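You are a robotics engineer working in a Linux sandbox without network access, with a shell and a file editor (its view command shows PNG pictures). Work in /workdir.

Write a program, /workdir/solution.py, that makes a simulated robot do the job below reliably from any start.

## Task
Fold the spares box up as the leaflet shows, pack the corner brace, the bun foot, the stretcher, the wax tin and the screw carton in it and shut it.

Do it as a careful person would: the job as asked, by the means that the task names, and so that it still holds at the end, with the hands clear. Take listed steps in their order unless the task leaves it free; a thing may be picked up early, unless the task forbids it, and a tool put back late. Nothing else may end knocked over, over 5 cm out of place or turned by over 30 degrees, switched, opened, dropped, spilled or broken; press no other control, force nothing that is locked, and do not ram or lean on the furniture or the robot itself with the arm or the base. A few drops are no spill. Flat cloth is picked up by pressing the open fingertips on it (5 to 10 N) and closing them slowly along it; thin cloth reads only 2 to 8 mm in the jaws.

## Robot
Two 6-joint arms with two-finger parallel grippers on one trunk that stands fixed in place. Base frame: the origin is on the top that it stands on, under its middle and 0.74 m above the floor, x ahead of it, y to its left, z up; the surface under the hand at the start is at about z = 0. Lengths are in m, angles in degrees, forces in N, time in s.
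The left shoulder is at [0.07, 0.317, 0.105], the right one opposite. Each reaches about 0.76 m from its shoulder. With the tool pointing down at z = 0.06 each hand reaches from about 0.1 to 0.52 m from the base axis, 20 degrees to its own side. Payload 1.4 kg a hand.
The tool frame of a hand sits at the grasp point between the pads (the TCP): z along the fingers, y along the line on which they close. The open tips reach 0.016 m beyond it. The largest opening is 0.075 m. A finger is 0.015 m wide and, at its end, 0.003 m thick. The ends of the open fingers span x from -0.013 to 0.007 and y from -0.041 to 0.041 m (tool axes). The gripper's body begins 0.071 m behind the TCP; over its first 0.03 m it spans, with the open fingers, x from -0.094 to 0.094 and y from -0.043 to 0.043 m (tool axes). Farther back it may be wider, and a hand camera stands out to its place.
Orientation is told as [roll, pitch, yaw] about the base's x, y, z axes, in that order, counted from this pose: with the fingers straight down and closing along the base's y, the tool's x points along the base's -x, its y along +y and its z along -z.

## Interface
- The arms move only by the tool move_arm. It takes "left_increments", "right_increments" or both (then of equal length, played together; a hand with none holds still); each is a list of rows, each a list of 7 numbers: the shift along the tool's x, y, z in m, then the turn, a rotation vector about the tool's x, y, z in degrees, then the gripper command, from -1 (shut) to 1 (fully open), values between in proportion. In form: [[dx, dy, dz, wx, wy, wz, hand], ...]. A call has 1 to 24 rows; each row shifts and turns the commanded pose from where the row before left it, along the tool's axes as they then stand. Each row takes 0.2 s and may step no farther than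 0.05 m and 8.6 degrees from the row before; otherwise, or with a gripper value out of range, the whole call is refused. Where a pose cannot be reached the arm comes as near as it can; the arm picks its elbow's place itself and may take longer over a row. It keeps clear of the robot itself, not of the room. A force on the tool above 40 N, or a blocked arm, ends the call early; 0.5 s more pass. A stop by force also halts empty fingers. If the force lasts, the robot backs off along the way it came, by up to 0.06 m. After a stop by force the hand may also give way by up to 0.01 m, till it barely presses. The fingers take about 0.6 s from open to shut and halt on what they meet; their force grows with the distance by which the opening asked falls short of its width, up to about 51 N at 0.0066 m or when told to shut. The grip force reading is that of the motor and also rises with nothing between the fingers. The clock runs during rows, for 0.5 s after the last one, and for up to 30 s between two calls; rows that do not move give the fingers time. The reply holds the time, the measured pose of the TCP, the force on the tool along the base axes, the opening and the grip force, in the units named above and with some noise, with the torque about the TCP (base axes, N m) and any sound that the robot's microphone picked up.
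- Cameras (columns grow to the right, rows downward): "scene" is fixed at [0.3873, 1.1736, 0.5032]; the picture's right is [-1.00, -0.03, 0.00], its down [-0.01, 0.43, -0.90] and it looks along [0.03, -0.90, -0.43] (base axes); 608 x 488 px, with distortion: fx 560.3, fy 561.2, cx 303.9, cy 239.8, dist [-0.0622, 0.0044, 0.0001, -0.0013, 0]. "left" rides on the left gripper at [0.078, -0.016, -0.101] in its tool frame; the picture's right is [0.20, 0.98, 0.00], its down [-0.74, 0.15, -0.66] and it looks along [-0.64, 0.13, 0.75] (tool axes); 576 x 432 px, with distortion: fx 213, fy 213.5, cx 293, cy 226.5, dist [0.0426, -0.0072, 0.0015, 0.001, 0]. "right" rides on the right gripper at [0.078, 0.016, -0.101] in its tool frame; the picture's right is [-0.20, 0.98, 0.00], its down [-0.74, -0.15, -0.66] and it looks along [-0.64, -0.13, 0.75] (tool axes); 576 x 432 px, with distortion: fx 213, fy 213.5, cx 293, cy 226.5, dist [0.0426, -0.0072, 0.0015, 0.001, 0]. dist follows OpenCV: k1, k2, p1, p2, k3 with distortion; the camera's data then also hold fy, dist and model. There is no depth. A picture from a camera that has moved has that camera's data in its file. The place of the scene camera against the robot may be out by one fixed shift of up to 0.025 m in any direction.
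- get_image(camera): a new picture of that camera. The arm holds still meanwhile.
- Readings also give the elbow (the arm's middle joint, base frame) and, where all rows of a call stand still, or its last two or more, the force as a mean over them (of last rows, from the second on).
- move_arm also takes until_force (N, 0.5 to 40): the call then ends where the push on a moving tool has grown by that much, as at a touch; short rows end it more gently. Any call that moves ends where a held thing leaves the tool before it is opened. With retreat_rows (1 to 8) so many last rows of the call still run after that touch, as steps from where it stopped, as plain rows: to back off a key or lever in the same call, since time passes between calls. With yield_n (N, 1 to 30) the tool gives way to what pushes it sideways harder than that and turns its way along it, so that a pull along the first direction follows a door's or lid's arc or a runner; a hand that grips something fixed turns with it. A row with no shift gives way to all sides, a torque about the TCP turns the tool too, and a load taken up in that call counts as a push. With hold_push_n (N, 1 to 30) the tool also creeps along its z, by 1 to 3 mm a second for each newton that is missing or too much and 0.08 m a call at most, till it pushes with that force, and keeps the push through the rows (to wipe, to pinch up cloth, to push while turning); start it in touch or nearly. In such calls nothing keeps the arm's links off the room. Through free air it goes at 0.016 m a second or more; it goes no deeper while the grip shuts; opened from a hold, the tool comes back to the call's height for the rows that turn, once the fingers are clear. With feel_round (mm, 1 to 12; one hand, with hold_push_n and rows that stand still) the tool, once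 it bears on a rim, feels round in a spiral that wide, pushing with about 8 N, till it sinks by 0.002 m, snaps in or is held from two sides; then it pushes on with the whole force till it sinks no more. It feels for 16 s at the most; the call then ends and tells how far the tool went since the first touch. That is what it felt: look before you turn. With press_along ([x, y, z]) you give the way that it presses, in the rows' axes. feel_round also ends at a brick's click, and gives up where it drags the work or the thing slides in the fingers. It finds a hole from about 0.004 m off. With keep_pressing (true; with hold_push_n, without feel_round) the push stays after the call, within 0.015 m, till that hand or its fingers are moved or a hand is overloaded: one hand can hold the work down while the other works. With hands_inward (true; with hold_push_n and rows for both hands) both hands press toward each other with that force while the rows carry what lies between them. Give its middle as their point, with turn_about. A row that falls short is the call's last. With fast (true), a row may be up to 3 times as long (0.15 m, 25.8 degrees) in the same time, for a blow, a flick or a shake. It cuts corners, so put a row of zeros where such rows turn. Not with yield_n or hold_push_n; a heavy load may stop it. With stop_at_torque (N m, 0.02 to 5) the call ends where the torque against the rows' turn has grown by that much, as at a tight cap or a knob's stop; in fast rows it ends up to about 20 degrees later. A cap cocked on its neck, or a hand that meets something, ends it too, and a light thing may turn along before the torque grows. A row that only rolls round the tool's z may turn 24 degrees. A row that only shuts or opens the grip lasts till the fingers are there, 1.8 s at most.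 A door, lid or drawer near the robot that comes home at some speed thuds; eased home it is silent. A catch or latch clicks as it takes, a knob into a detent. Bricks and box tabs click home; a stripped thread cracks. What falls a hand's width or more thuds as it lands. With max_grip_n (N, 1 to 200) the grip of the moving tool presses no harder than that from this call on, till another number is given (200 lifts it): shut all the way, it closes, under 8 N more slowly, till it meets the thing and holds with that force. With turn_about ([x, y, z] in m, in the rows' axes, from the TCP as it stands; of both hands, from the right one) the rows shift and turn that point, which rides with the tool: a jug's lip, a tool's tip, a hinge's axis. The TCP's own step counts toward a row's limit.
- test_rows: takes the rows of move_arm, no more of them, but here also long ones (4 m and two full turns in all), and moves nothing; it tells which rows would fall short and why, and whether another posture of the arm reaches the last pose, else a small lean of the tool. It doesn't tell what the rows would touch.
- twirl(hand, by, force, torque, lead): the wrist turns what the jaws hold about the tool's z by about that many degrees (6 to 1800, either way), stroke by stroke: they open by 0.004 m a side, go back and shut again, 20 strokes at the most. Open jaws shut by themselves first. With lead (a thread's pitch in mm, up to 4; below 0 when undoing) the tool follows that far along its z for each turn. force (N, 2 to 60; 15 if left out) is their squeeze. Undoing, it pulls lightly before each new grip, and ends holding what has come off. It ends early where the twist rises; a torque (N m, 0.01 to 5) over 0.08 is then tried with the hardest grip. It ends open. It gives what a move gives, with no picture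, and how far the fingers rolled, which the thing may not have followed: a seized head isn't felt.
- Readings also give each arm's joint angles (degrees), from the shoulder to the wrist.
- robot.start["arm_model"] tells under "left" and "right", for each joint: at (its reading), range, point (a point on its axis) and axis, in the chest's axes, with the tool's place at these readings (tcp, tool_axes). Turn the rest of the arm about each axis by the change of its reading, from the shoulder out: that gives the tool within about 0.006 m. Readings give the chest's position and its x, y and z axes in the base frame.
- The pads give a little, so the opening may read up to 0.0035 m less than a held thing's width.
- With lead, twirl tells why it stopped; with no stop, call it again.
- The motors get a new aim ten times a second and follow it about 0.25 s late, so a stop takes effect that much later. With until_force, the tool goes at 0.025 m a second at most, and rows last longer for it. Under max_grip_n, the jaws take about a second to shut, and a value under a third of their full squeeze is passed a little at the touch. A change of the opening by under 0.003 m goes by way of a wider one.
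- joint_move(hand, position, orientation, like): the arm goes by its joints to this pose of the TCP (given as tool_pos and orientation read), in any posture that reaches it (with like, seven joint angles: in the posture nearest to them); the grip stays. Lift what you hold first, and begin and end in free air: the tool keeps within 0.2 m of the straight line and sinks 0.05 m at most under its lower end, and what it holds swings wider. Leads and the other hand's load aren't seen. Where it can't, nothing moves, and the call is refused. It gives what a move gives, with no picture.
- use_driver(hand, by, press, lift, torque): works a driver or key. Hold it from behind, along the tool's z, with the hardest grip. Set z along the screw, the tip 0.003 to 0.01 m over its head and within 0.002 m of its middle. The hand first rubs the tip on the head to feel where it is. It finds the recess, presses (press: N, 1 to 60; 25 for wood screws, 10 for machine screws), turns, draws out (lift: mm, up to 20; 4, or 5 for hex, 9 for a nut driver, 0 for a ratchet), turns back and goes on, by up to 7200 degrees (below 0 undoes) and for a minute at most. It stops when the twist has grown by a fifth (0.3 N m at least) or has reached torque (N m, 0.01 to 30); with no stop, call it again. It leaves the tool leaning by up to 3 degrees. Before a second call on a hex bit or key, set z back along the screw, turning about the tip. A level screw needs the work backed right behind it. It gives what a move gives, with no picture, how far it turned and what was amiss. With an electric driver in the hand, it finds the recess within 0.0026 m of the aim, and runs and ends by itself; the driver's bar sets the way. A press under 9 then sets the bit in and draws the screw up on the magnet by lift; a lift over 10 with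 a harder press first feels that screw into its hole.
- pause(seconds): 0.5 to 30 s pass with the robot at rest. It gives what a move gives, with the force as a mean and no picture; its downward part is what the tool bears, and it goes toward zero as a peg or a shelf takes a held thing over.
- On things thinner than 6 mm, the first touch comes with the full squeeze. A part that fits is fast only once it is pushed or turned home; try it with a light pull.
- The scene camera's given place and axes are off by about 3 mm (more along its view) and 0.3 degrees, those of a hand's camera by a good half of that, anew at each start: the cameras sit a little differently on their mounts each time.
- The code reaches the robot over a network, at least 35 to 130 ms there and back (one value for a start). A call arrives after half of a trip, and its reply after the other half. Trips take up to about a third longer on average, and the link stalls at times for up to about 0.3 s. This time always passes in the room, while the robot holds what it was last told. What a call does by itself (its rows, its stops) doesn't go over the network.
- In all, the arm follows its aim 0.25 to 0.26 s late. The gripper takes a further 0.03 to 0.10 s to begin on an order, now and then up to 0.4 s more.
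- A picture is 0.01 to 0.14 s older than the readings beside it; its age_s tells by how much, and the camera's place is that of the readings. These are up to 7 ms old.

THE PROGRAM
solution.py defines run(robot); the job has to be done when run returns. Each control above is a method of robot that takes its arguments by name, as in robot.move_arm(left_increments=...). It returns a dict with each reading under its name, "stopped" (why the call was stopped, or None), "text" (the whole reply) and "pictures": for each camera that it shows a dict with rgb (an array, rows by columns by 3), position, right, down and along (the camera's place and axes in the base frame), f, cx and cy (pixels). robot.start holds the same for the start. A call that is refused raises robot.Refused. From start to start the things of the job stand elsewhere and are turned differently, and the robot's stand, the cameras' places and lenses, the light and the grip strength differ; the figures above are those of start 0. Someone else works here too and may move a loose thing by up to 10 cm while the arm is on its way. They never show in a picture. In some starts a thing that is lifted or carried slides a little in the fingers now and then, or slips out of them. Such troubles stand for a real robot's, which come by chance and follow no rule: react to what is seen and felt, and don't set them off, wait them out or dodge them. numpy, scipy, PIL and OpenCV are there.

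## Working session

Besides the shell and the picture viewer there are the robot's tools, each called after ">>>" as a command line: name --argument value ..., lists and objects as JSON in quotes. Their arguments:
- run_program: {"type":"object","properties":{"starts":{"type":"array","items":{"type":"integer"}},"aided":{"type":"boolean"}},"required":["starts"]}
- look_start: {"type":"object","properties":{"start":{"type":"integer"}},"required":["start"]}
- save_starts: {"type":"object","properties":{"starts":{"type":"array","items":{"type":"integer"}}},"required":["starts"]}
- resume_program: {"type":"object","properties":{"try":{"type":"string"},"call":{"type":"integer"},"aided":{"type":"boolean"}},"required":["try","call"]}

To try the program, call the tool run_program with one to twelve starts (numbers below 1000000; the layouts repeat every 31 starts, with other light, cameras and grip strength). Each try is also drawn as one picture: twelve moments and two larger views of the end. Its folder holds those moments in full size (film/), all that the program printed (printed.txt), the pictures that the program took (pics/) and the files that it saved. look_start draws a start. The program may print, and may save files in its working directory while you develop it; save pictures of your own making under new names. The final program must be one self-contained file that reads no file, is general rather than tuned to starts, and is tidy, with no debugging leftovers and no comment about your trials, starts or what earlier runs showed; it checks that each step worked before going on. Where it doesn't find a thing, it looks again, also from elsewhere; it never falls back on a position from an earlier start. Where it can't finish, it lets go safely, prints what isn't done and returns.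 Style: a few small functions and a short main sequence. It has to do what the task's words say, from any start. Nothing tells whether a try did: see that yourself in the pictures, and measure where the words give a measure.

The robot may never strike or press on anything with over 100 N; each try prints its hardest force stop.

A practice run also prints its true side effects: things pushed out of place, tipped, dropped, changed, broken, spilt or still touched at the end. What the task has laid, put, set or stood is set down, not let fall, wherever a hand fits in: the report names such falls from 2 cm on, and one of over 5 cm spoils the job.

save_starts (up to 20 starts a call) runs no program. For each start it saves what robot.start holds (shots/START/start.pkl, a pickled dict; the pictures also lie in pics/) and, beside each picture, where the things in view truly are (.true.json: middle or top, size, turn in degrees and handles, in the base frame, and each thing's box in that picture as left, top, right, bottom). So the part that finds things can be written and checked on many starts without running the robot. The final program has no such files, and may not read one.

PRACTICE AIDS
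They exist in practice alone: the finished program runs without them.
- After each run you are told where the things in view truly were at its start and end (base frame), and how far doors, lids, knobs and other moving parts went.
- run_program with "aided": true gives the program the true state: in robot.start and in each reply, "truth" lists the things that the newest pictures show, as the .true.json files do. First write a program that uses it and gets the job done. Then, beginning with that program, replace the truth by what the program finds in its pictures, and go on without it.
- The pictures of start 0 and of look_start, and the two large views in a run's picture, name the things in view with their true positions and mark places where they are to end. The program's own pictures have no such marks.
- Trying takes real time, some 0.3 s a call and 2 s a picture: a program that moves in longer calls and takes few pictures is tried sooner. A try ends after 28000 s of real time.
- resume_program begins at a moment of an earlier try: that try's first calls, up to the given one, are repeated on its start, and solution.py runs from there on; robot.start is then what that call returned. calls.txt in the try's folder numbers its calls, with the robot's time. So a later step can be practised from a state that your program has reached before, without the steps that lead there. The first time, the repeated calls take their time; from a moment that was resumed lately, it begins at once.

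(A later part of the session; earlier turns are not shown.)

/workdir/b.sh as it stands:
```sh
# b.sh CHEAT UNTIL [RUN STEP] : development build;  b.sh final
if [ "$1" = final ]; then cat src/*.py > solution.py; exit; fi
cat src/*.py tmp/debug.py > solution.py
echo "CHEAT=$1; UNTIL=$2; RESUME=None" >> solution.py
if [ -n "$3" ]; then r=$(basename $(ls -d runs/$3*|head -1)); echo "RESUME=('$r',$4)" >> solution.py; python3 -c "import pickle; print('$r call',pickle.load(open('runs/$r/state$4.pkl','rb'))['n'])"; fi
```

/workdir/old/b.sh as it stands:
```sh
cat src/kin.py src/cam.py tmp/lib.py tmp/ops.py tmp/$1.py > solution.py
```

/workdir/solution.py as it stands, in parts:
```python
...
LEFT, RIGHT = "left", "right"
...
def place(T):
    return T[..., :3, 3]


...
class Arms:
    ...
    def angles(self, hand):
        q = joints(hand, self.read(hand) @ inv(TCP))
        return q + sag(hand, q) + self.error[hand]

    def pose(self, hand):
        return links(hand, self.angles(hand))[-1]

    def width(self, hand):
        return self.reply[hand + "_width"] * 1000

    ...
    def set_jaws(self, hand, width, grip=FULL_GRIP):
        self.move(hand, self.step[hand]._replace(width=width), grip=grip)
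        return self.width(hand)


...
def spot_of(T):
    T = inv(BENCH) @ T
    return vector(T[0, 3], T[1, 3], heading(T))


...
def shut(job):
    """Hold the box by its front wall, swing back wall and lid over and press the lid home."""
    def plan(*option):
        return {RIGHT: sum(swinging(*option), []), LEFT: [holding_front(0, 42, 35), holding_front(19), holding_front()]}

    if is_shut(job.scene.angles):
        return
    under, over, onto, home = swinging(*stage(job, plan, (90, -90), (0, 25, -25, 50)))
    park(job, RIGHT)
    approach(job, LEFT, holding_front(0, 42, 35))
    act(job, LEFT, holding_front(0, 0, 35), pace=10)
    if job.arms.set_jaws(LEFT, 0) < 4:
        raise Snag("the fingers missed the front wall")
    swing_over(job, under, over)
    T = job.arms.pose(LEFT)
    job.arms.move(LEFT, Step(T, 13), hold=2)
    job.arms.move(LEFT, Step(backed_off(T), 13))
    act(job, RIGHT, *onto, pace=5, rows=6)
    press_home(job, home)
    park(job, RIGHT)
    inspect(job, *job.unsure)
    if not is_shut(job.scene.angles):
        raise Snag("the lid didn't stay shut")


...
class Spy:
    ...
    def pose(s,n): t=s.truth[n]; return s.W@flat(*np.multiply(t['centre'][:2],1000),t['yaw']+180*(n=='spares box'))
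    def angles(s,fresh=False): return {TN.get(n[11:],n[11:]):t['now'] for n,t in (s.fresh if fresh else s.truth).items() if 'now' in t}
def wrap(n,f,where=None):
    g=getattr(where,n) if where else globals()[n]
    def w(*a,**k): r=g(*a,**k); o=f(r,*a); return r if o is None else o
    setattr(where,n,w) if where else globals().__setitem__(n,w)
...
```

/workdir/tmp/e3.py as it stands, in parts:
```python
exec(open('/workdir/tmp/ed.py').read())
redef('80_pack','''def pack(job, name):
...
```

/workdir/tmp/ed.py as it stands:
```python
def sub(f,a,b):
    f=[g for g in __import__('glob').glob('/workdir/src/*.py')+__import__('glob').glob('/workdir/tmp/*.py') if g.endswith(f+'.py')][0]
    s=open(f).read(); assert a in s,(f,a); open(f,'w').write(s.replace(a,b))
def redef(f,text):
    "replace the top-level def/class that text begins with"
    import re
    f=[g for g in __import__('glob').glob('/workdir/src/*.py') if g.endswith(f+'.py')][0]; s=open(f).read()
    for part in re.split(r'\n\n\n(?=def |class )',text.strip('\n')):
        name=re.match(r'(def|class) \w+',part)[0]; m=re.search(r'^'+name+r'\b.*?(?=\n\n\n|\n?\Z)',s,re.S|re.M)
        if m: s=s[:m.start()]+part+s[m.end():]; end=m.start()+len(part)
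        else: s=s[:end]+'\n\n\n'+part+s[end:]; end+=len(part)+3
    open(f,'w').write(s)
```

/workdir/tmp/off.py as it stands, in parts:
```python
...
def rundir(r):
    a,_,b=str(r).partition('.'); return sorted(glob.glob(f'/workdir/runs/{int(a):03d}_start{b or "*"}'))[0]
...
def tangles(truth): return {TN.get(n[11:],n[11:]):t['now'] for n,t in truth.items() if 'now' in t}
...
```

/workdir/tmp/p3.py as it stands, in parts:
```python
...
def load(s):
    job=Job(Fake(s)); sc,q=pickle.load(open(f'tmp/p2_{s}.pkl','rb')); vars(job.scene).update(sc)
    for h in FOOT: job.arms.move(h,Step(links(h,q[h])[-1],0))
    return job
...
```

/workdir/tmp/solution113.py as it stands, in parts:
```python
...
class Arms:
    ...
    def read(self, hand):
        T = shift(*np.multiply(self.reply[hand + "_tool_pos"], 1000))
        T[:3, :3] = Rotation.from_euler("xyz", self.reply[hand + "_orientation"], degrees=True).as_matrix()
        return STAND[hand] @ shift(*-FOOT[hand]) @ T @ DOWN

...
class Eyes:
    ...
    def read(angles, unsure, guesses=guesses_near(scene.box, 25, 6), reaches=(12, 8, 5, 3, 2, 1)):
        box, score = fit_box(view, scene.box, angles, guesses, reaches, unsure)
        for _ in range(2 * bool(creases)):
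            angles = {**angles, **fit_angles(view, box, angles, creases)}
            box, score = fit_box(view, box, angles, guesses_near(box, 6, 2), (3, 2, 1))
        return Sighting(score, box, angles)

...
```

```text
truly, at the start (base frame, m): spares box middle [0.322, 0.347, 0.002], turned 147.0 degrees; corner brace middle [0.435, 0.632, 0.016], turned -178.0 degrees; spares box inside top [0.321, 0.346, 0.003], turned 147.0 degrees; bun foot middle [0.523, 0.565, 0.014], turned -6.0 degrees; stretcher middle [0.657, 0.497, 0.011], turned -155.0 degrees; wax tin middle [0.284, -0.018, 0.011], turned -149.0 degrees; screw carton middle [0.14, -0.204, 0.013], turned -78.0 degrees; spares box right front ear middle [0.275, 0.509, 0.002], turned to -0.0 degrees (shut 90.0, open 0.0); spares box right side middle [0.215, 0.417, 0.002], turned to 0.0 degrees (shut 90.0, open 0.0); spares box right back ear middle [0.156, 0.325, 0.002], turned to 0.0 degrees (shut 90.0, open 0.0); tape measure middle [0.198, -0.071, 0.019], turned -49.0 degrees; spares box front wall middle [0.382, 0.439, 0.002], turned to -0.0 degrees (shut 90.0, open 0.0); spares box wall top middle [0.397, 0.463, 0.002], turned to -0.0 degrees (shut 90.0, open 0.0); spares box inner wall middle [0.413, 0.487, 0.002], turned to -0.0 degrees (shut 90.0, open 0.0); spares box back wall middle [0.262, 0.255, 0.002], turned to -0.0 degrees (shut 90.0, open 0.0); spares box right lid wing middle [0.105, 0.229, 0.002], turned to 0.0 degrees (shut 90.0, open 0.0)
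truly, at the end (base frame, m): spares box middle [0.381, 0.299, 0.002], turned 145.0 degrees; spares box right lid wing middle [0.301, 0.353, 0.029], turned to 92.7 degrees (shut 90.0, open 0.0); spares box right side middle [0.298, 0.358, 0.027], turned to 89.5 degrees (shut 90.0, open 0.0); spares box right back ear middle [0.275, 0.275, 0.027], turned to 90.5 degrees (shut 90.0, open 0.0); spares box lid middle [0.378, 0.295, 0.049], turned to 92.2 degrees (shut 90.0, open 0.0); spares box back wall middle [0.333, 0.23, 0.027], turned to 90.5 degrees (shut 90.0, open 0.0); spares box wall top middle [0.428, 0.365, 0.053], turned to 83.1 degrees (shut 90.0, open 0.0); spares box inner wall middle [0.425, 0.362, 0.028], turned to 96.0 degrees (shut 90.0, open 0.0); spares box front wall middle [0.43, 0.368, 0.027], turned to 89.5 degrees (shut 90.0, open 0.0); spares box left lid wing middle [0.46, 0.241, 0.029], turned to 87.9 degrees (shut 90.0, open 0.0); spares box left side middle [0.464, 0.241, 0.027], turned to 89.5 degrees (shut 90.0, open 0.0); tape measure middle [0.198, -0.071, 0.019], turned -49.0 degrees; leaflet middle [0.579, 0.111, 0.133], turned -139.0 degrees
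truly, parts that move: spares box right front ear turns from 90 (shut) to 0 (open) degrees: -0 at the start, -23.8 to 136.7 on the way, 89.6 at the end; spares box right side turns from 90 (shut) to 0 (open) degrees: 0 at the start, 0 to 144.9 on the way, 89.5 at the end; spares box right back ear turns from 90 (shut) to 0 (open) degrees: 0 at the start, -23.8 to 167.8 on the way, 90.5 at the end; spares box front wall turns from 90 (shut) to 0 (open) degrees: -0 at the start, -1 to 91 on the way, 89.5 at the end; spares box wall top turns from 90 (shut) to 0 (open) degrees: -0 at the start, -2.4 to 91.6 on the way, 83.1 at the end; spares box inner wall turns from 90 (shut) to 0 (open) degrees: -0 at the start, -0.1 to 126.6 on the way, 96 at the end; spares box back wall turns from 90 (shut) to 0 (open) degrees: -0 at the start, -3.6 to 90.5 on the way, 90.5 at the end; spares box right lid wing turns from 90 (shut) to 0 (open) degrees: 0 at the start, 0 to 161.8 on the way, 92.7 at the end
|0@0 |1@64 STOP@82:F:lever:1422 LS=84 |2@100 DROP WT@113 [ 221. -381.   77.] ~x
|3@129 STOP@135:F:lever:1416 RS=89/83.9 |4@168 INJ@175 bend+2 1/5 ~i
LFE=-10/None LFE=80 |5@202 RFE=78/None |6@213 LBE=91 |7@229 INJ@234 bend+5 9/36 ~i
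RBE=47 RBE=90 |8@258 STOP@280:F:lever:1424 ~the left arm fell short (stopped in row 11 (left hand): the 
IW=45 IW=52 |9@308 !333 ['heard: click, click']
FW=88 |10@338 |11@356 |12@375 DROP STR@387 [ 34. 100. 113.] ~x
[wood21 0.77] [wood21 0.77] [wood21 0.79] |13@417 [yellow21 1.01] [yellow21 1.01] [yellow21 1.01] |14@450 |15@487 LBE=88 FORCE-EAR LBE=89 RBE=91 |16@506 |17@518 LW=64 |18@547 STOP@553:F:lever:1416 RW=93 |19@579 FLA=99 |20@609 |21@618 INJ@627 swing_over+10 3/8 ~i
BW=0 LID=-2/None BW=95/90.5 LID=86/92.2 DONE 662 1668.1 cpu172

start 218: the program ran to its end; ended at 1606 s after 657 calls; force stops 0; side effects: none; picture: runs/114_start218/film.png
truly, at the start (base frame, m): spares box middle [0.278, 0.327, 0.002], turned 148.0 degrees; corner brace middle [0.437, 0.622, 0.016], turned 50.0 degrees; spares box inside top [0.277, 0.325, 0.003], turned 148.0 degrees; bun foot middle [0.481, 0.524, 0.014], turned 106.0 degrees; stretcher middle [0.557, 0.408, 0.011], turned -148.0 degrees; wax tin middle [0.256, -0.221, 0.011], turned 52.0 degrees; screw carton middle [0.245, -0.042, 0.013], turned -158.0 degrees; spares box right front ear middle [0.229, 0.487, 0.002], turned to -0.0 degrees (shut 90.0, open 0.0); spares box right side middle [0.171, 0.394, 0.002], turned to 0.0 degrees (shut 90.0, open 0.0); spares box inner wall middle [0.367, 0.468, 0.002], turned to -0.0 degrees (shut 90.0, open 0.0); spares box wall top middle [0.352, 0.444, 0.002], turned to -0.0 degrees (shut 90.0, open 0.0); tape measure middle [0.128, -0.141, 0.019], turned -49.0 degrees; spares box front wall middle [0.337, 0.42, 0.002], turned to -0.0 degrees (shut 90.0, open 0.0); spares box left lid wing middle [0.261, 0.08, 0.002], turned to 0.0 degrees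 (shut 90.0, open 0.0); spares box left front ear middle [0.444, 0.352, 0.002], turned to -0.0 degrees (shut 90.0, open 0.0); leaflet middle [0.514, 0.064, 0.133], turned -137.0 degrees
truly, at the end (base frame, m): spares box middle [0.399, 0.315, 0.002], turned 145.0 degrees; spares box right lid wing middle [0.319, 0.368, 0.029], turned to 92.1 degrees (shut 90.0, open 0.0); spares box right side middle [0.315, 0.373, 0.027], turned to 89.5 degrees (shut 90.0, open 0.0); spares box right back ear middle [0.293, 0.291, 0.027], turned to 90.7 degrees (shut 90.0, open 0.0); spares box lid middle [0.396, 0.311, 0.049], turned to 92.2 degrees (shut 90.0, open 0.0); spares box back wall middle [0.351, 0.246, 0.027], turned to 90.5 degrees (shut 90.0, open 0.0); spares box wall top middle [0.445, 0.382, 0.053], turned to 85.0 degrees (shut 90.0, open 0.0); spares box inner wall middle [0.443, 0.378, 0.028], turned to 94.2 degrees (shut 90.0, open 0.0); spares box front wall middle [0.447, 0.384, 0.027], turned to 89.5 degrees (shut 90.0, open 0.0); spares box left lid wing middle [0.478, 0.257, 0.029], turned to 87.9 degrees (shut 90.0, open 0.0); spares box left side middle [0.482, 0.257, 0.027], turned to 89.5 degrees (shut 90.0, open 0.0); tape measure middle [0.128, -0.141, 0.019], turned -49.0 degrees; leaflet middle [0.514, 0.064, 0.133], turned -137.0 degrees
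truly, parts that move: spares box right front ear turns from 90 (shut) to 0 (open) degrees: -0 at the start, -20.2 to 135.8 on the way, 89.6 at the end; spares box right side turns from 90 (shut) to 0 (open) degrees: 0 at the start, 0 to 143.7 on the way, 89.5 at the end; spares box inner wall turns from 90 (shut) to 0 (open) degrees: -0 at the start, -0.1 to 123.3 on the way, 94.2 at the end; spares box wall top turns from 90 (shut) to 0 (open) degrees: -0 at the start, -1.8 to 90.8 on the way, 85 at the end; spares box front wall turns from 90 (shut) to 0 (open) degrees: -0 at the start, -1.1 to 91.5 on the way, 89.5 at the end; spares box left lid wing turns from 90 (shut) to 0 (open) degrees: 0 at the start, 0 to 113 on the way, 87.9 at the end; spares box left front ear turns from 90 (shut) to 0 (open) degrees: -0 at the start, -19.1 to 137.9 on the way, 89.6 at the end; spares box back wall turns from 90 (shut) to 0 (open) degrees: -0 at the start, -5 to 90.5 on the way, 90.5 at the end
|0@0 |1@64 LS=84 |2@100 |3@128 RS=78/82.8 |4@163 INJ@167 pin+8 1/10 ~i
LFE=80 |5@189 INJ@194 bend+5 11/34 ~i
RFE=42/39.1 RFE=81/77.1 |6@218 LBE=91 |7@234 RBE=92 |8@253 IW=52/49.2 |9@285 !310 ['heard: click, click']
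FW=88 |10@315 |11@333 |12@351 |13@369 |14@408 DROP SC@420 [ 114. -319.   53.] ~x
[carton26 1.01] |15@476 LBE=91 RBE=90 FORCE-EAR RBE=92 |16@494 |17@506 LW=64 |18@535 RW=92 |19@569 FLA=99 |20@603 |21@612 INJ@624 swing_over+11 25/81 ~i
BW=18 LID=-3/None BW=94/90.5 LID=88/92.2 DONE 657 1606.3 cpu158

start 219: the program ran to its end; ended at 1828 s after 692 calls; force stops 3, the hardest at 40 N; side effects: none; picture: runs/114_start219/film.png
truly, at the start (base frame, m): spares box middle [0.241, 0.352, 0.002], turned 149.0 degrees; corner brace middle [0.465, 0.417, 0.016], turned 24.0 degrees; spares box inside top [0.24, 0.35, 0.003], turned 149.0 degrees; bun foot middle [0.589, 0.301, 0.014], turned -143.0 degrees; stretcher middle [0.613, 0.521, 0.011], turned -128.0 degrees; wax tin middle [0.153, -0.245, 0.011], turned 118.0 degrees; screw carton middle [0.274, -0.327, 0.013], turned 33.0 degrees; spares box right front ear middle [0.188, 0.511, 0.002], turned to -0.0 degrees (shut 90.0, open 0.0); spares box right side middle [0.132, 0.417, 0.002], turned to 0.0 degrees (shut 90.0, open 0.0); spares box front wall middle [0.297, 0.446, 0.002], turned to -0.0 degrees (shut 90.0, open 0.0); spares box wall top middle [0.312, 0.471, 0.002], turned to -0.0 degrees (shut 90.0, open 0.0); spares box inner wall middle [0.326, 0.495, 0.002], turned to -0.0 degrees (shut 90.0, open 0.0); tape measure middle [0.128, -0.141, 0.019], turned -49.0 degrees; spares box right back ear middle [0.076, 0.322, 0.002], turned to 0.0 degrees (shut 90.0, open 0.0); leaflet middle [0.417, -0.012, 0.133], turned -150.0 degrees; spares box back wall middle [0.185, 0.257, 0.002], turned to -0.0 degrees (shut 90.0, open 0.0)
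truly, at the end (base frame, m): spares box middle [0.388, 0.318, 0.002], turned 140.0 degrees; spares box right lid wing middle [0.313, 0.377, 0.029], turned to 94.7 degrees (shut 90.0, open 0.0); spares box right side middle [0.31, 0.383, 0.027], turned to 89.5 degrees (shut 90.0, open 0.0); spares box right back ear middle [0.28, 0.303, 0.027], turned to 90.3 degrees (shut 90.0, open 0.0); spares box lid middle [0.385, 0.314, 0.049], turned to 92.1 degrees (shut 90.0, open 0.0); spares box back wall middle [0.334, 0.254, 0.027], turned to 90.4 degrees (shut 90.0, open 0.0); spares box wall top middle [0.44, 0.38, 0.053], turned to 81.9 degrees (shut 90.0, open 0.0); spares box inner wall middle [0.437, 0.377, 0.028], turned to 97.2 degrees (shut 90.0, open 0.0); spares box front wall middle [0.442, 0.383, 0.027], turned to 89.5 degrees (shut 90.0, open 0.0); spares box left lid wing middle [0.461, 0.253, 0.029], turned to 87.9 degrees (shut 90.0, open 0.0); spares box left side middle [0.466, 0.253, 0.027], turned to 89.5 degrees (shut 90.0, open 0.0); tape measure middle [0.128, -0.141, 0.019], turned -49.0 degrees; leaflet middle [0.418, -0.013, 0.133], turned -149.0 degrees
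truly, parts that move: spares box right front ear turns from 90 (shut) to 0 (open) degrees: -0 at the start, -11.3 to 139.1 on the way, 89.6 at the end; spares box right side turns from 90 (shut) to 0 (open) degrees: 0 at the start, 0 to 140 on the way, 89.5 at the end; spares box front wall turns from 90 (shut) to 0 (open) degrees: -0 at the start, -0.7 to 91 on the way, 89.5 at the end; spares box wall top turns from 90 (shut) to 0 (open) degrees: -0 at the start, -2.1 to 91.2 on the way, 81.9 at the end; spares box inner wall turns from 90 (shut) to 0 (open) degrees: -0 at the start, -0.1 to 126.3 on the way, 97.2 at the end; spares box right back ear turns from 90 (shut) to 0 (open) degrees: 0 at the start, -11.3 to 168.3 on the way, 90.3 at the end; spares box back wall turns from 90 (shut) to 0 (open) degrees: -0 at the start, -4.1 to 90.5 on the way, 90.4 at the end; spares box left front ear turns from 90 (shut) to 0 (open) degrees: -0 at the start, -24.7 to 137 on the way, 89.6 at the end
|0@0 |1@62 STOP@93:F:fold_up:1388 ~the left arm fell short (stopped in row 5 (left hand): the f
LS=82 LS=86 |2@110 DROP CB@121 [189. 225.  94.] ~x
|3@136 STOP@152:F:lever:1422 RS=83 |4@171 LFE=81/77.9 |5@187 INJ@192 bend+5 12/34 ~i
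RFE=45 RFE=80 |6@216 LBE=90 |7@232 [wood36 0.94] RBE=91 |8@280 IW=53/50.0 |9@323 !347 ['heard: click, click']
FW=88 |10@355 <corner brace 357 err[-1.  1.] 180 s1.00 t90> <corner brace 375 err[-1.  1.] 179 s0.99 t90> |11@375 |12@393 |13@411 |14@454 |15@494 LBE=87 RBE=92 FORCE-EAR RBE=92 |16@513 |17@524 LW=63 |18@549 RW=95 |19@588 STOP@610:F:lever:1426 ~the left arm fell short (stopped in row 2 (left hand): the f
FLA=67 FLA=97 |20@627 |21@637 INJ@659 swing_over+11 61/83 ~i
BW=37 LID=4 BW=88/90.4 LID=94 DONE 692 1827.7 cpu225

start 220: the program ran to its end; ended at 1459 s after 580 calls; force stops 0; side effects: none; picture: runs/114_start220/film.png
truly, at the start (base frame, m): spares box middle [0.276, 0.282, 0.002], turned 122.0 degrees; corner brace middle [0.411, 0.575, 0.016], turned -25.0 degrees; spares box inside top [0.275, 0.281, 0.003], turned 122.0 degrees; bun foot middle [0.537, 0.429, 0.014], turned 37.0 degrees; stretcher middle [0.492, 0.211, 0.011], turned 46.0 degrees; wax tin middle [0.322, -0.276, 0.011], turned -48.0 degrees; screw carton middle [0.237, -0.234, 0.013], turned 145.0 degrees; spares box right side middle [0.208, 0.389, 0.002], turned to 0.0 degrees (shut 90.0, open 0.0); spares box right front ear middle [0.301, 0.448, 0.002], turned to -0.0 degrees (shut 90.0, open 0.0); tape measure middle [0.128, -0.141, 0.019], turned -49.0 degrees; spares box right back ear middle [0.116, 0.331, 0.002], turned to 0.0 degrees (shut 90.0, open 0.0); leaflet middle [0.494, -0.006, 0.133], turned -136.0 degrees; spares box front wall middle [0.369, 0.34, 0.002], turned to -0.0 degrees (shut 90.0, open 0.0); spares box right lid wing middle [0.03, 0.265, 0.002], turned to 0.0 degrees (shut 90.0, open 0.0); spares box wall top middle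 [0.393, 0.356, 0.002], turned to -0.0 degrees (shut 90.0, open 0.0); spares box inner wall middle [0.417, 0.371, 0.002], turned to -0.0 degrees (shut 90.0, open 0.0)
truly, at the end (base frame, m): spares box middle [0.38, 0.306, 0.002], turned 144.0 degrees; spares box right lid wing middle [0.302, 0.36, 0.029], turned to 95.4 degrees (shut 90.0, open 0.0); spares box right side middle [0.298, 0.366, 0.027], turned to 89.5 degrees (shut 90.0, open 0.0); spares box right back ear middle [0.274, 0.284, 0.027], turned to 90.0 degrees (shut 90.0, open 0.0); spares box lid middle [0.378, 0.303, 0.049], turned to 92.1 degrees (shut 90.0, open 0.0); spares box wall top middle [0.428, 0.372, 0.053], turned to 81.5 degrees (shut 90.0, open 0.0); spares box back wall middle [0.331, 0.238, 0.027], turned to 90.5 degrees (shut 90.0, open 0.0); spares box inner wall middle [0.426, 0.369, 0.028], turned to 97.6 degrees (shut 90.0, open 0.0); spares box front wall middle [0.43, 0.375, 0.027], turned to 89.5 degrees (shut 90.0, open 0.0); spares box left lid wing middle [0.458, 0.247, 0.029], turned to 87.9 degrees (shut 90.0, open 0.0); spares box left side middle [0.463, 0.247, 0.027], turned to 89.5 degrees (shut 90.0, open 0.0); leaflet middle [0.494, -0.006, 0.133], turned -136.0 degrees
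truly, parts that move: spares box right side turns from 90 (shut) to 0 (open) degrees: 0 at the start, 0 to 142.1 on the way, 89.5 at the end; spares box right front ear turns from 90 (shut) to 0 (open) degrees: -0 at the start, -16.2 to 134.8 on the way, 89.6 at the end; spares box right back ear turns from 90 (shut) to 0 (open) degrees: 0 at the start, -16.2 to 169.3 on the way, 90 at the end; spares box front wall turns from 90 (shut) to 0 (open) degrees: -0 at the start, -0.6 to 90.8 on the way, 89.5 at the end; spares box right lid wing turns from 90 (shut) to 0 (open) degrees: 0 at the start, 0 to 166.4 on the way, 95.4 at the end; spares box wall top turns from 90 (shut) to 0 (open) degrees: -0 at the start, -2 to 90.6 on the way, 81.5 at the end; spares box inner wall turns from 90 (shut) to 0 (open) degrees: -0 at the start, -0.2 to 126.8 on the way, 97.6 at the end; spares box back wall turns from 90 (shut) to 0 (open) degrees: -0 at the start, -3.8 to 90.5 on the way, 90.5 at the end
|0@0 |1@64 LS=85 |2@101 |3@110 RS=78/82.0 |4@144 LFE=80 |5@159 RFE=80/76.5 |6@170 INJ@174 pin+7 1/3 ~i
LBE=91 |7@196 INJ@200 pin+7 1/3 ~i
RBE=91 |8@222 IW=48 |9@269 !294 ['heard: click, click']
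FW=88 |10@299 |11@317 |12@335 |13@354 |14@380 |15@418 |16@418 |17@428 LW=65 |18@458 RW=96 |19@493 FLA=98 |20@527 |21@536 INJ@548 swing_over+11 39/81 ~i
BW=29 LID=-1/None BW=89 LID=89/92.1 DONE 580 1458.3 cpu145

start 221: the program ran to its end; ended at 1636 s after 648 calls; force stops 0; side effects: none; picture: runs/114_start221/film.png
truly, at the start (base frame, m): spares box middle [0.314, 0.357, 0.002], turned 153.0 degrees; corner brace middle [0.484, 0.572, 0.016], turned 66.0 degrees; spares box inside top [0.313, 0.356, 0.003], turned 153.0 degrees; bun foot middle [0.573, 0.471, 0.014], turned -175.0 degrees; stretcher middle [0.698, 0.553, 0.011], turned 112.0 degrees; wax tin middle [0.337, -0.237, 0.011], turned 63.0 degrees; screw carton middle [0.294, -0.137, 0.013], turned -58.0 degrees; spares box right front ear middle [0.25, 0.513, 0.002], turned to -0.0 degrees (shut 90.0, open 0.0); spares box right side middle [0.2, 0.415, 0.002], turned to 0.0 degrees (shut 90.0, open 0.0); spares box front wall middle [0.363, 0.456, 0.002], turned to -0.0 degrees (shut 90.0, open 0.0); spares box right back ear middle [0.151, 0.317, 0.002], turned to 0.0 degrees (shut 90.0, open 0.0); spares box wall top middle [0.376, 0.481, 0.002], turned to -0.0 degrees (shut 90.0, open 0.0); tape measure middle [0.198, -0.071, 0.019], turned -49.0 degrees; spares box inner wall middle [0.389, 0.507, 0.002], turned to -0.0 degrees (shut 90.0, open 0.0); spares box back wall middle [0.265, 0.259, 0.002], turned to -0.0 degrees (shut 90.0, open 0.0); spares box right lid wing middle [0.112, 0.215, 0.002], turned to 0.0 degrees (shut 90.0, open 0.0)
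truly, at the end (base frame, m): spares box middle [0.389, 0.305, 0.002], turned 146.0 degrees; spares box right lid wing middle [0.308, 0.357, 0.029], turned to 95.0 degrees (shut 90.0, open 0.0); spares box right side middle [0.304, 0.362, 0.027], turned to 89.5 degrees (shut 90.0, open 0.0); spares box right back ear middle [0.283, 0.279, 0.027], turned to 90.2 degrees (shut 90.0, open 0.0); spares box lid middle [0.386, 0.302, 0.049], turned to 92.0 degrees (shut 90.0, open 0.0); spares box back wall middle [0.342, 0.236, 0.027], turned to 90.5 degrees (shut 90.0, open 0.0); spares box wall top middle [0.434, 0.373, 0.053], turned to 80.6 degrees (shut 90.0, open 0.0); spares box inner wall middle [0.432, 0.37, 0.029], turned to 98.4 degrees (shut 90.0, open 0.0); spares box front wall middle [0.435, 0.375, 0.027], turned to 89.5 degrees (shut 90.0, open 0.0); spares box left lid wing middle [0.469, 0.249, 0.029], turned to 87.9 degrees (shut 90.0, open 0.0); spares box left side middle [0.473, 0.249, 0.027], turned to 89.5 degrees (shut 90.0, open 0.0); tape measure middle [0.198, -0.071, 0.019], turned -49.0 degrees; leaflet middle [0.608, 0.131, 0.133], turned -142.0 degrees
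truly, parts that move: spares box right front ear turns from 90 (shut) to 0 (open) degrees: -0 at the start, -16.9 to 136.5 on the way, 89.6 at the end; spares box right side turns from 90 (shut) to 0 (open) degrees: 0 at the start, 0 to 142.3 on the way, 89.5 at the end; spares box front wall turns from 90 (shut) to 0 (open) degrees: -0 at the start, -0.6 to 90.8 on the way, 89.5 at the end; spares box right back ear turns from 90 (shut) to 0 (open) degrees: 0 at the start, -16.9 to 168.6 on the way, 90.2 at the end; spares box wall top turns from 90 (shut) to 0 (open) degrees: -0 at the start, -1.4 to 90.1 on the way, 80.6 at the end; spares box inner wall turns from 90 (shut) to 0 (open) degrees: -0 at the start, -0.2 to 122.7 on the way, 98.4 at the end; spares box back wall turns from 90 (shut) to 0 (open) degrees: -0 at the start, -2.5 to 90.5 on the way, 90.5 at the end; spares box right lid wing turns from 90 (shut) to 0 (open) degrees: 0 at the start, 0 to 165.6 on the way, 95 at the end
|0@0 |1@62 LS=82 |2@94 |3@103 RS=83 |4@133 INJ@137 pin+8 1/10 ~i
LFE=80 |5@159 RFE=82/77.6 |6@175 LBE=91 |7@201 RBE=91 |8@212 IW=48 |9@244 !270 ['heard: click, click']
FW=87 |10@275 |11@293 |12@312 ~the stretcher isn't gripped right
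DROP STR@355 [-12. 168.  90.] ~x
[wood21 0.83] [wood21 0.83] [wood21 0.78] |13@387 ~the wax tin has moved
|14@431 |15@468 LBE=90 FORCE-EAR LBE=90 RBE=89 |16@487 |17@500 LW=65 |18@525 RW=95 |19@560 FLA=99 |20@595 |21@604 INJ@616 swing_over+11 48/82 ~i
BW=33 LID=0 BW=90 LID=88/92.0 DONE 648 1636.3 cpu169
```

```bash
cd /workdir && cp tmp/solution113.py solution.py; cat > tmp/e1.py <<'E'
exec(open('/workdir/tmp/off.py').read())
for r in range(212,222):
    L,err=pickle.load(open(rundir(f'114.{r}')+'/log.pkl','rb')); last=0; out=[]; on=False
    for n,st,step,rep,hs in L:
        A=tangles({t['name']:t for t in rep.get('truth',[])})
        on|='seat_tabs' in st
        if on and 'wall top' in A and abs(A['wall top']-last)>.8: last=A['wall top']; out.append(f"{n}:{st[-1][:6]}{'*'*('click' in rep['text'])}={last:.0f}")
    print(r,*out)
E
python3 tmp/e1.py
```

```text
212 329:seat_t=56 330:seat_t=69 332:seat_t=74 333:seat_t*=87 334:lock_f=85 649:set_ja=84 652:swing_=83 659:shut=81 676:swing_=81 683:shut=79
213 298:seat_t=56 299:seat_t=69 301:seat_t*=80 302:seat_t=90 303:lock_f=88 557:set_ja=87 560:swing_=85 567:shut=84
214 301:seat_t=56 302:seat_t=69 304:seat_t=76 305:seat_t*=91 306:lock_f=89 646:set_ja=88 649:swing_=86 658:set_ja=85 670:swing_=83 677:shut=82
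215 316:seat_t=56 317:seat_t=69 319:seat_t=70 320:seat_t*=92 321:lock_f=90 676:set_ja=89 679:swing_=88 686:shut=87
216 336:seat_t=57 337:seat_t=69 340:seat_t*=91 341:lock_f=89 656:set_ja=88 659:swing_=87 666:shut=86
217 329:seat_t=57 330:seat_t=69 332:seat_t=78 333:seat_t*=92 334:lock_f=90 622:set_ja=89 625:swing_=88 632:set_ja=86 646:swing_=84 653:shut=83
218 306:seat_t=56 307:seat_t=69 309:seat_t=71 310:seat_t*=91 311:lock_f=90 617:set_ja=89 620:swing_=88 629:set_ja=86 648:shut=85
219 346:seat_t=57 347:seat_t*=83 349:seat_t=84 350:seat_t=91 351:lock_f=90 641:set_ja=89 643:set_ja=87 654:swing_=85 664:set_ja=84 683:shut=82
220 290:seat_t=57 291:seat_t=70 294:seat_t*=91 295:lock_f=87 541:set_ja=86 544:swing_=85 553:set_ja=84 564:swing_=82
221 266:seat_t=57 267:seat_t=70 270:seat_t*=90 271:lock_f=87 609:set_ja=86 612:swing_=84 621:set_ja=83 637:swing_=82 639:shut=81
```

```bash
cd /workdir && cat > tmp/x10.py <<'E'

def d_act(r,job,hand,*s):
    A=SPY.angles(1); t=SPY.truth['spares box']; T=inv(SPY.pose('spares box'))@job.arms.pose(LEFT)
    print(f"\n{SPY.n}{hand[0]} WT{A.get('wall top')} BW{A.get('back wall')} L{A.get('lid')} tilt{t['tilt']} lidz{SPY.truth['spares box lid']['centre'][2]} w{job.arms.width(LEFT):.1f}",place(T),spot_of(SPY.pose('spares box')),end='')
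wrap('act',d_act)
E
python3 - <<'E'
exec(open('/workdir/tmp/ed.py').read())
sub('90_main','job.arms.set_jaws(LEFT, 0) < 4','job.arms.set_jaws(LEFT, 0, grip=25) < 4')
E
sh b.sh 0 None 114_start220 21; cat tmp/x10.py >> solution.py; python3 -c "
import pickle; print(pickle.load(open('runs/114_start220/state21.pkl','rb'))['truth']['spares box lid'])"
```

```text
114_start220 call 536
{'name': 'spares box lid', 'centre': [0.23, 0.132, 0.002], 'moves': 'turns', 'axis': [-0.76, 0.64, 0.0], 'pivot': [0.281, 0.193, 0.002], 'now': -0.0, 'shut_open': [90.0, 0.0]}
```

>>> resume_program --try "114_start220" --call 536 --aided true

```text
start 220: the program ran to its end; ended at 1398 s after 24 calls; force stops 0; side effects: none; picture: runs/115_start220/film.png
truly, at the start (base frame, m): spares box middle [0.276, 0.282, 0.002], turned 122.0 degrees; corner brace middle [0.411, 0.575, 0.016], turned -25.0 degrees; spares box inside top [0.275, 0.281, 0.003], turned 122.0 degrees; bun foot middle [0.537, 0.429, 0.014], turned 37.0 degrees; stretcher middle [0.492, 0.211, 0.011], turned 46.0 degrees; wax tin middle [0.322, -0.276, 0.011], turned -48.0 degrees; screw carton middle [0.237, -0.234, 0.013], turned 145.0 degrees; spares box right side middle [0.208, 0.389, 0.002], turned to 0.0 degrees (shut 90.0, open 0.0); spares box right front ear middle [0.301, 0.448, 0.002], turned to -0.0 degrees (shut 90.0, open 0.0); tape measure middle [0.128, -0.141, 0.019], turned -49.0 degrees; spares box right back ear middle [0.116, 0.331, 0.002], turned to 0.0 degrees (shut 90.0, open 0.0); leaflet middle [0.494, -0.006, 0.133], turned -136.0 degrees; spares box front wall middle [0.369, 0.34, 0.002], turned to -0.0 degrees (shut 90.0, open 0.0); spares box right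 lid wing middle [0.03, 0.265, 0.002], turned to 0.0 degrees (shut 90.0, open 0.0); spares box wall top middle [0.393, 0.356, 0.002], turned to -0.0 degrees (shut 90.0, open 0.0); spares box inner wall middle [0.417, 0.371, 0.002], turned to -0.0 degrees (shut 90.0, open 0.0)
truly, at the end (base frame, m): spares box middle [0.375, 0.308, 0.002], turned 140.0 degrees; spares box right lid wing middle [0.301, 0.366, 0.029], turned to 95.5 degrees (shut 90.0, open 0.0); spares box right side middle [0.297, 0.372, 0.027], turned to 89.5 degrees (shut 90.0, open 0.0); spares box right back ear middle [0.268, 0.292, 0.027], turned to 90.1 degrees (shut 90.0, open 0.0); spares box lid middle [0.372, 0.304, 0.049], turned to 92.1 degrees (shut 90.0, open 0.0); spares box back wall middle [0.322, 0.243, 0.027], turned to 90.5 degrees (shut 90.0, open 0.0); spares box wall top middle [0.427, 0.37, 0.053], turned to 82.5 degrees (shut 90.0, open 0.0); spares box inner wall middle [0.425, 0.367, 0.028], turned to 96.6 degrees (shut 90.0, open 0.0); spares box front wall middle [0.429, 0.372, 0.027], turned to 89.5 degrees (shut 90.0, open 0.0); spares box left lid wing middle [0.449, 0.244, 0.029], turned to 87.9 degrees (shut 90.0, open 0.0); spares box left side middle [0.454, 0.243, 0.027], turned to 89.5 degrees (shut 90.0, open 0.0); tape measure middle [0.128, -0.141, 0.019], turned -49.0 degrees; leaflet middle [0.494, -0.006, 0.133], turned -136.0 degrees
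truly, parts that move: spares box right side turns from 90 (shut) to 0 (open) degrees: 0 at the start, 0 to 142.1 on the way, 89.5 at the end; spares box right front ear turns from 90 (shut) to 0 (open) degrees: -0 at the start, -16.2 to 134.8 on the way, 89.6 at the end; spares box right back ear turns from 90 (shut) to 0 (open) degrees: 0 at the start, -16.2 to 169.3 on the way, 90.1 at the end; spares box front wall turns from 90 (shut) to 0 (open) degrees: -0 at the start, -0.6 to 90.8 on the way, 89.5 at the end; spares box right lid wing turns from 90 (shut) to 0 (open) degrees: 0 at the start, 0 to 166.4 on the way, 95.5 at the end; spares box wall top turns from 90 (shut) to 0 (open) degrees: -0 at the start, -2 to 90.6 on the way, 82.5 at the end; spares box inner wall turns from 90 (shut) to 0 (open) degrees: -0 at the start, -0.2 to 126.8 on the way, 96.6 at the end; spares box back wall turns from 90 (shut) to 0 (open) degrees: -0 at the start, -3.8 to 90.5 on the way, 90.5 at the end
|21@536 (90,50) 
540l WT86.9 BW0.0 LNone tilt0 lidz0.002 w35.0 [-72.  81.  44.] [274. 216.   5.]
544l WT84.1 BWNone L-0.5 tilt15 lidz0.074 w8.8 [-71.  89.  44.] [274. 223.   4.]
545r WT84.0 BW0.1 L0.2 tilt15 lidz0.079 w8.8 [-71.  89.  44.] [274. 223.   4.]
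546l WT84.1 BWNone L11.8 tilt1 lidz0.058 w8.8 [-71.  81.  44.] [273. 217.   5.]
550r WT84.0 BWNone L57.1 tilt0 lidz0.095 w8.8 [-70.  80.  44.] [272. 222.   6.]
554r WTNone BW90.5 L74.2 tilt0 lidz0.074 w12.9 [-123.   69.   78.] [272. 230.   5.]
555r WT82.5 BW90.5 L92.2 tilt0 lidz0.049 w12.9 [-122.   70.   78.] [271. 229.   5.]
556r WT82.5 BW90.5 L92.1 tilt0 lidz0.049 w12.9 [-122.   70.   78.] [271. 229.   5.]BW=94/90.5 LID=87/92.1 DONE 560 1398.0 cpu12
```

```bash
cd /workdir && cp tmp/src113/*.py src/ && sh b.sh final && cmp solution.py tmp/solution113.py && cmp solution.py runs/113_start200/solution.py && echo same; sed -n 1,32p solution.py; grep -n "open(\|pickle\|truth\|print(" solution.py
```

```text
same
"""Folds the spares box, packs the five spares in it and shuts it.

Lengths are in mm, angles in degrees and forces in N. Poses are 4 x 4 matrices, and most
helpers also take stacks of them. A hand's pose is that of the point between its fingertips.
"""
import re
from collections import namedtuple
from contextlib import suppress
from itertools import product

import cv2
import numpy as np
from numpy.linalg import inv, norm
from scipy.spatial import cKDTree
from scipy.spatial.transform import Rotation

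LEFT, RIGHT = "left", "right"
OTHER = {LEFT: RIGHT, RIGHT: LEFT}


class Snag(Exception):
    """A step didn't go as planned."""


# ---------------------------------------------------------------- geometry

X, Y, Z = np.eye(3)
DOWN = np.diag([-1.0, 1, -1, 1])


def sin(degrees):
    return np.sin(np.radians(degrees))
367:        outline = apply(self.places[name], along_outline(footprint(name), 10)[0])
1088:        corners = apply(before, footprint(name))
1688:    travel(job, hand, lifted(T), 0, cargo=apply(inv(grasp.grip), along_outline(footprint(name), 15)[0]))
1698:def footprint(name):
1706:    points = apply(poses, along_outline(footprint(name), 25)[0])
1735:    points = ways[..., None, :] + apply(scene.places[name], along_outline(footprint(name), 15)[0])
1929:            print(f"Trying again: {snag}.")
1957:        print(f"Stopped because {trouble}. Not done: {', '.join(step[0] for step in to_do)}.")
```

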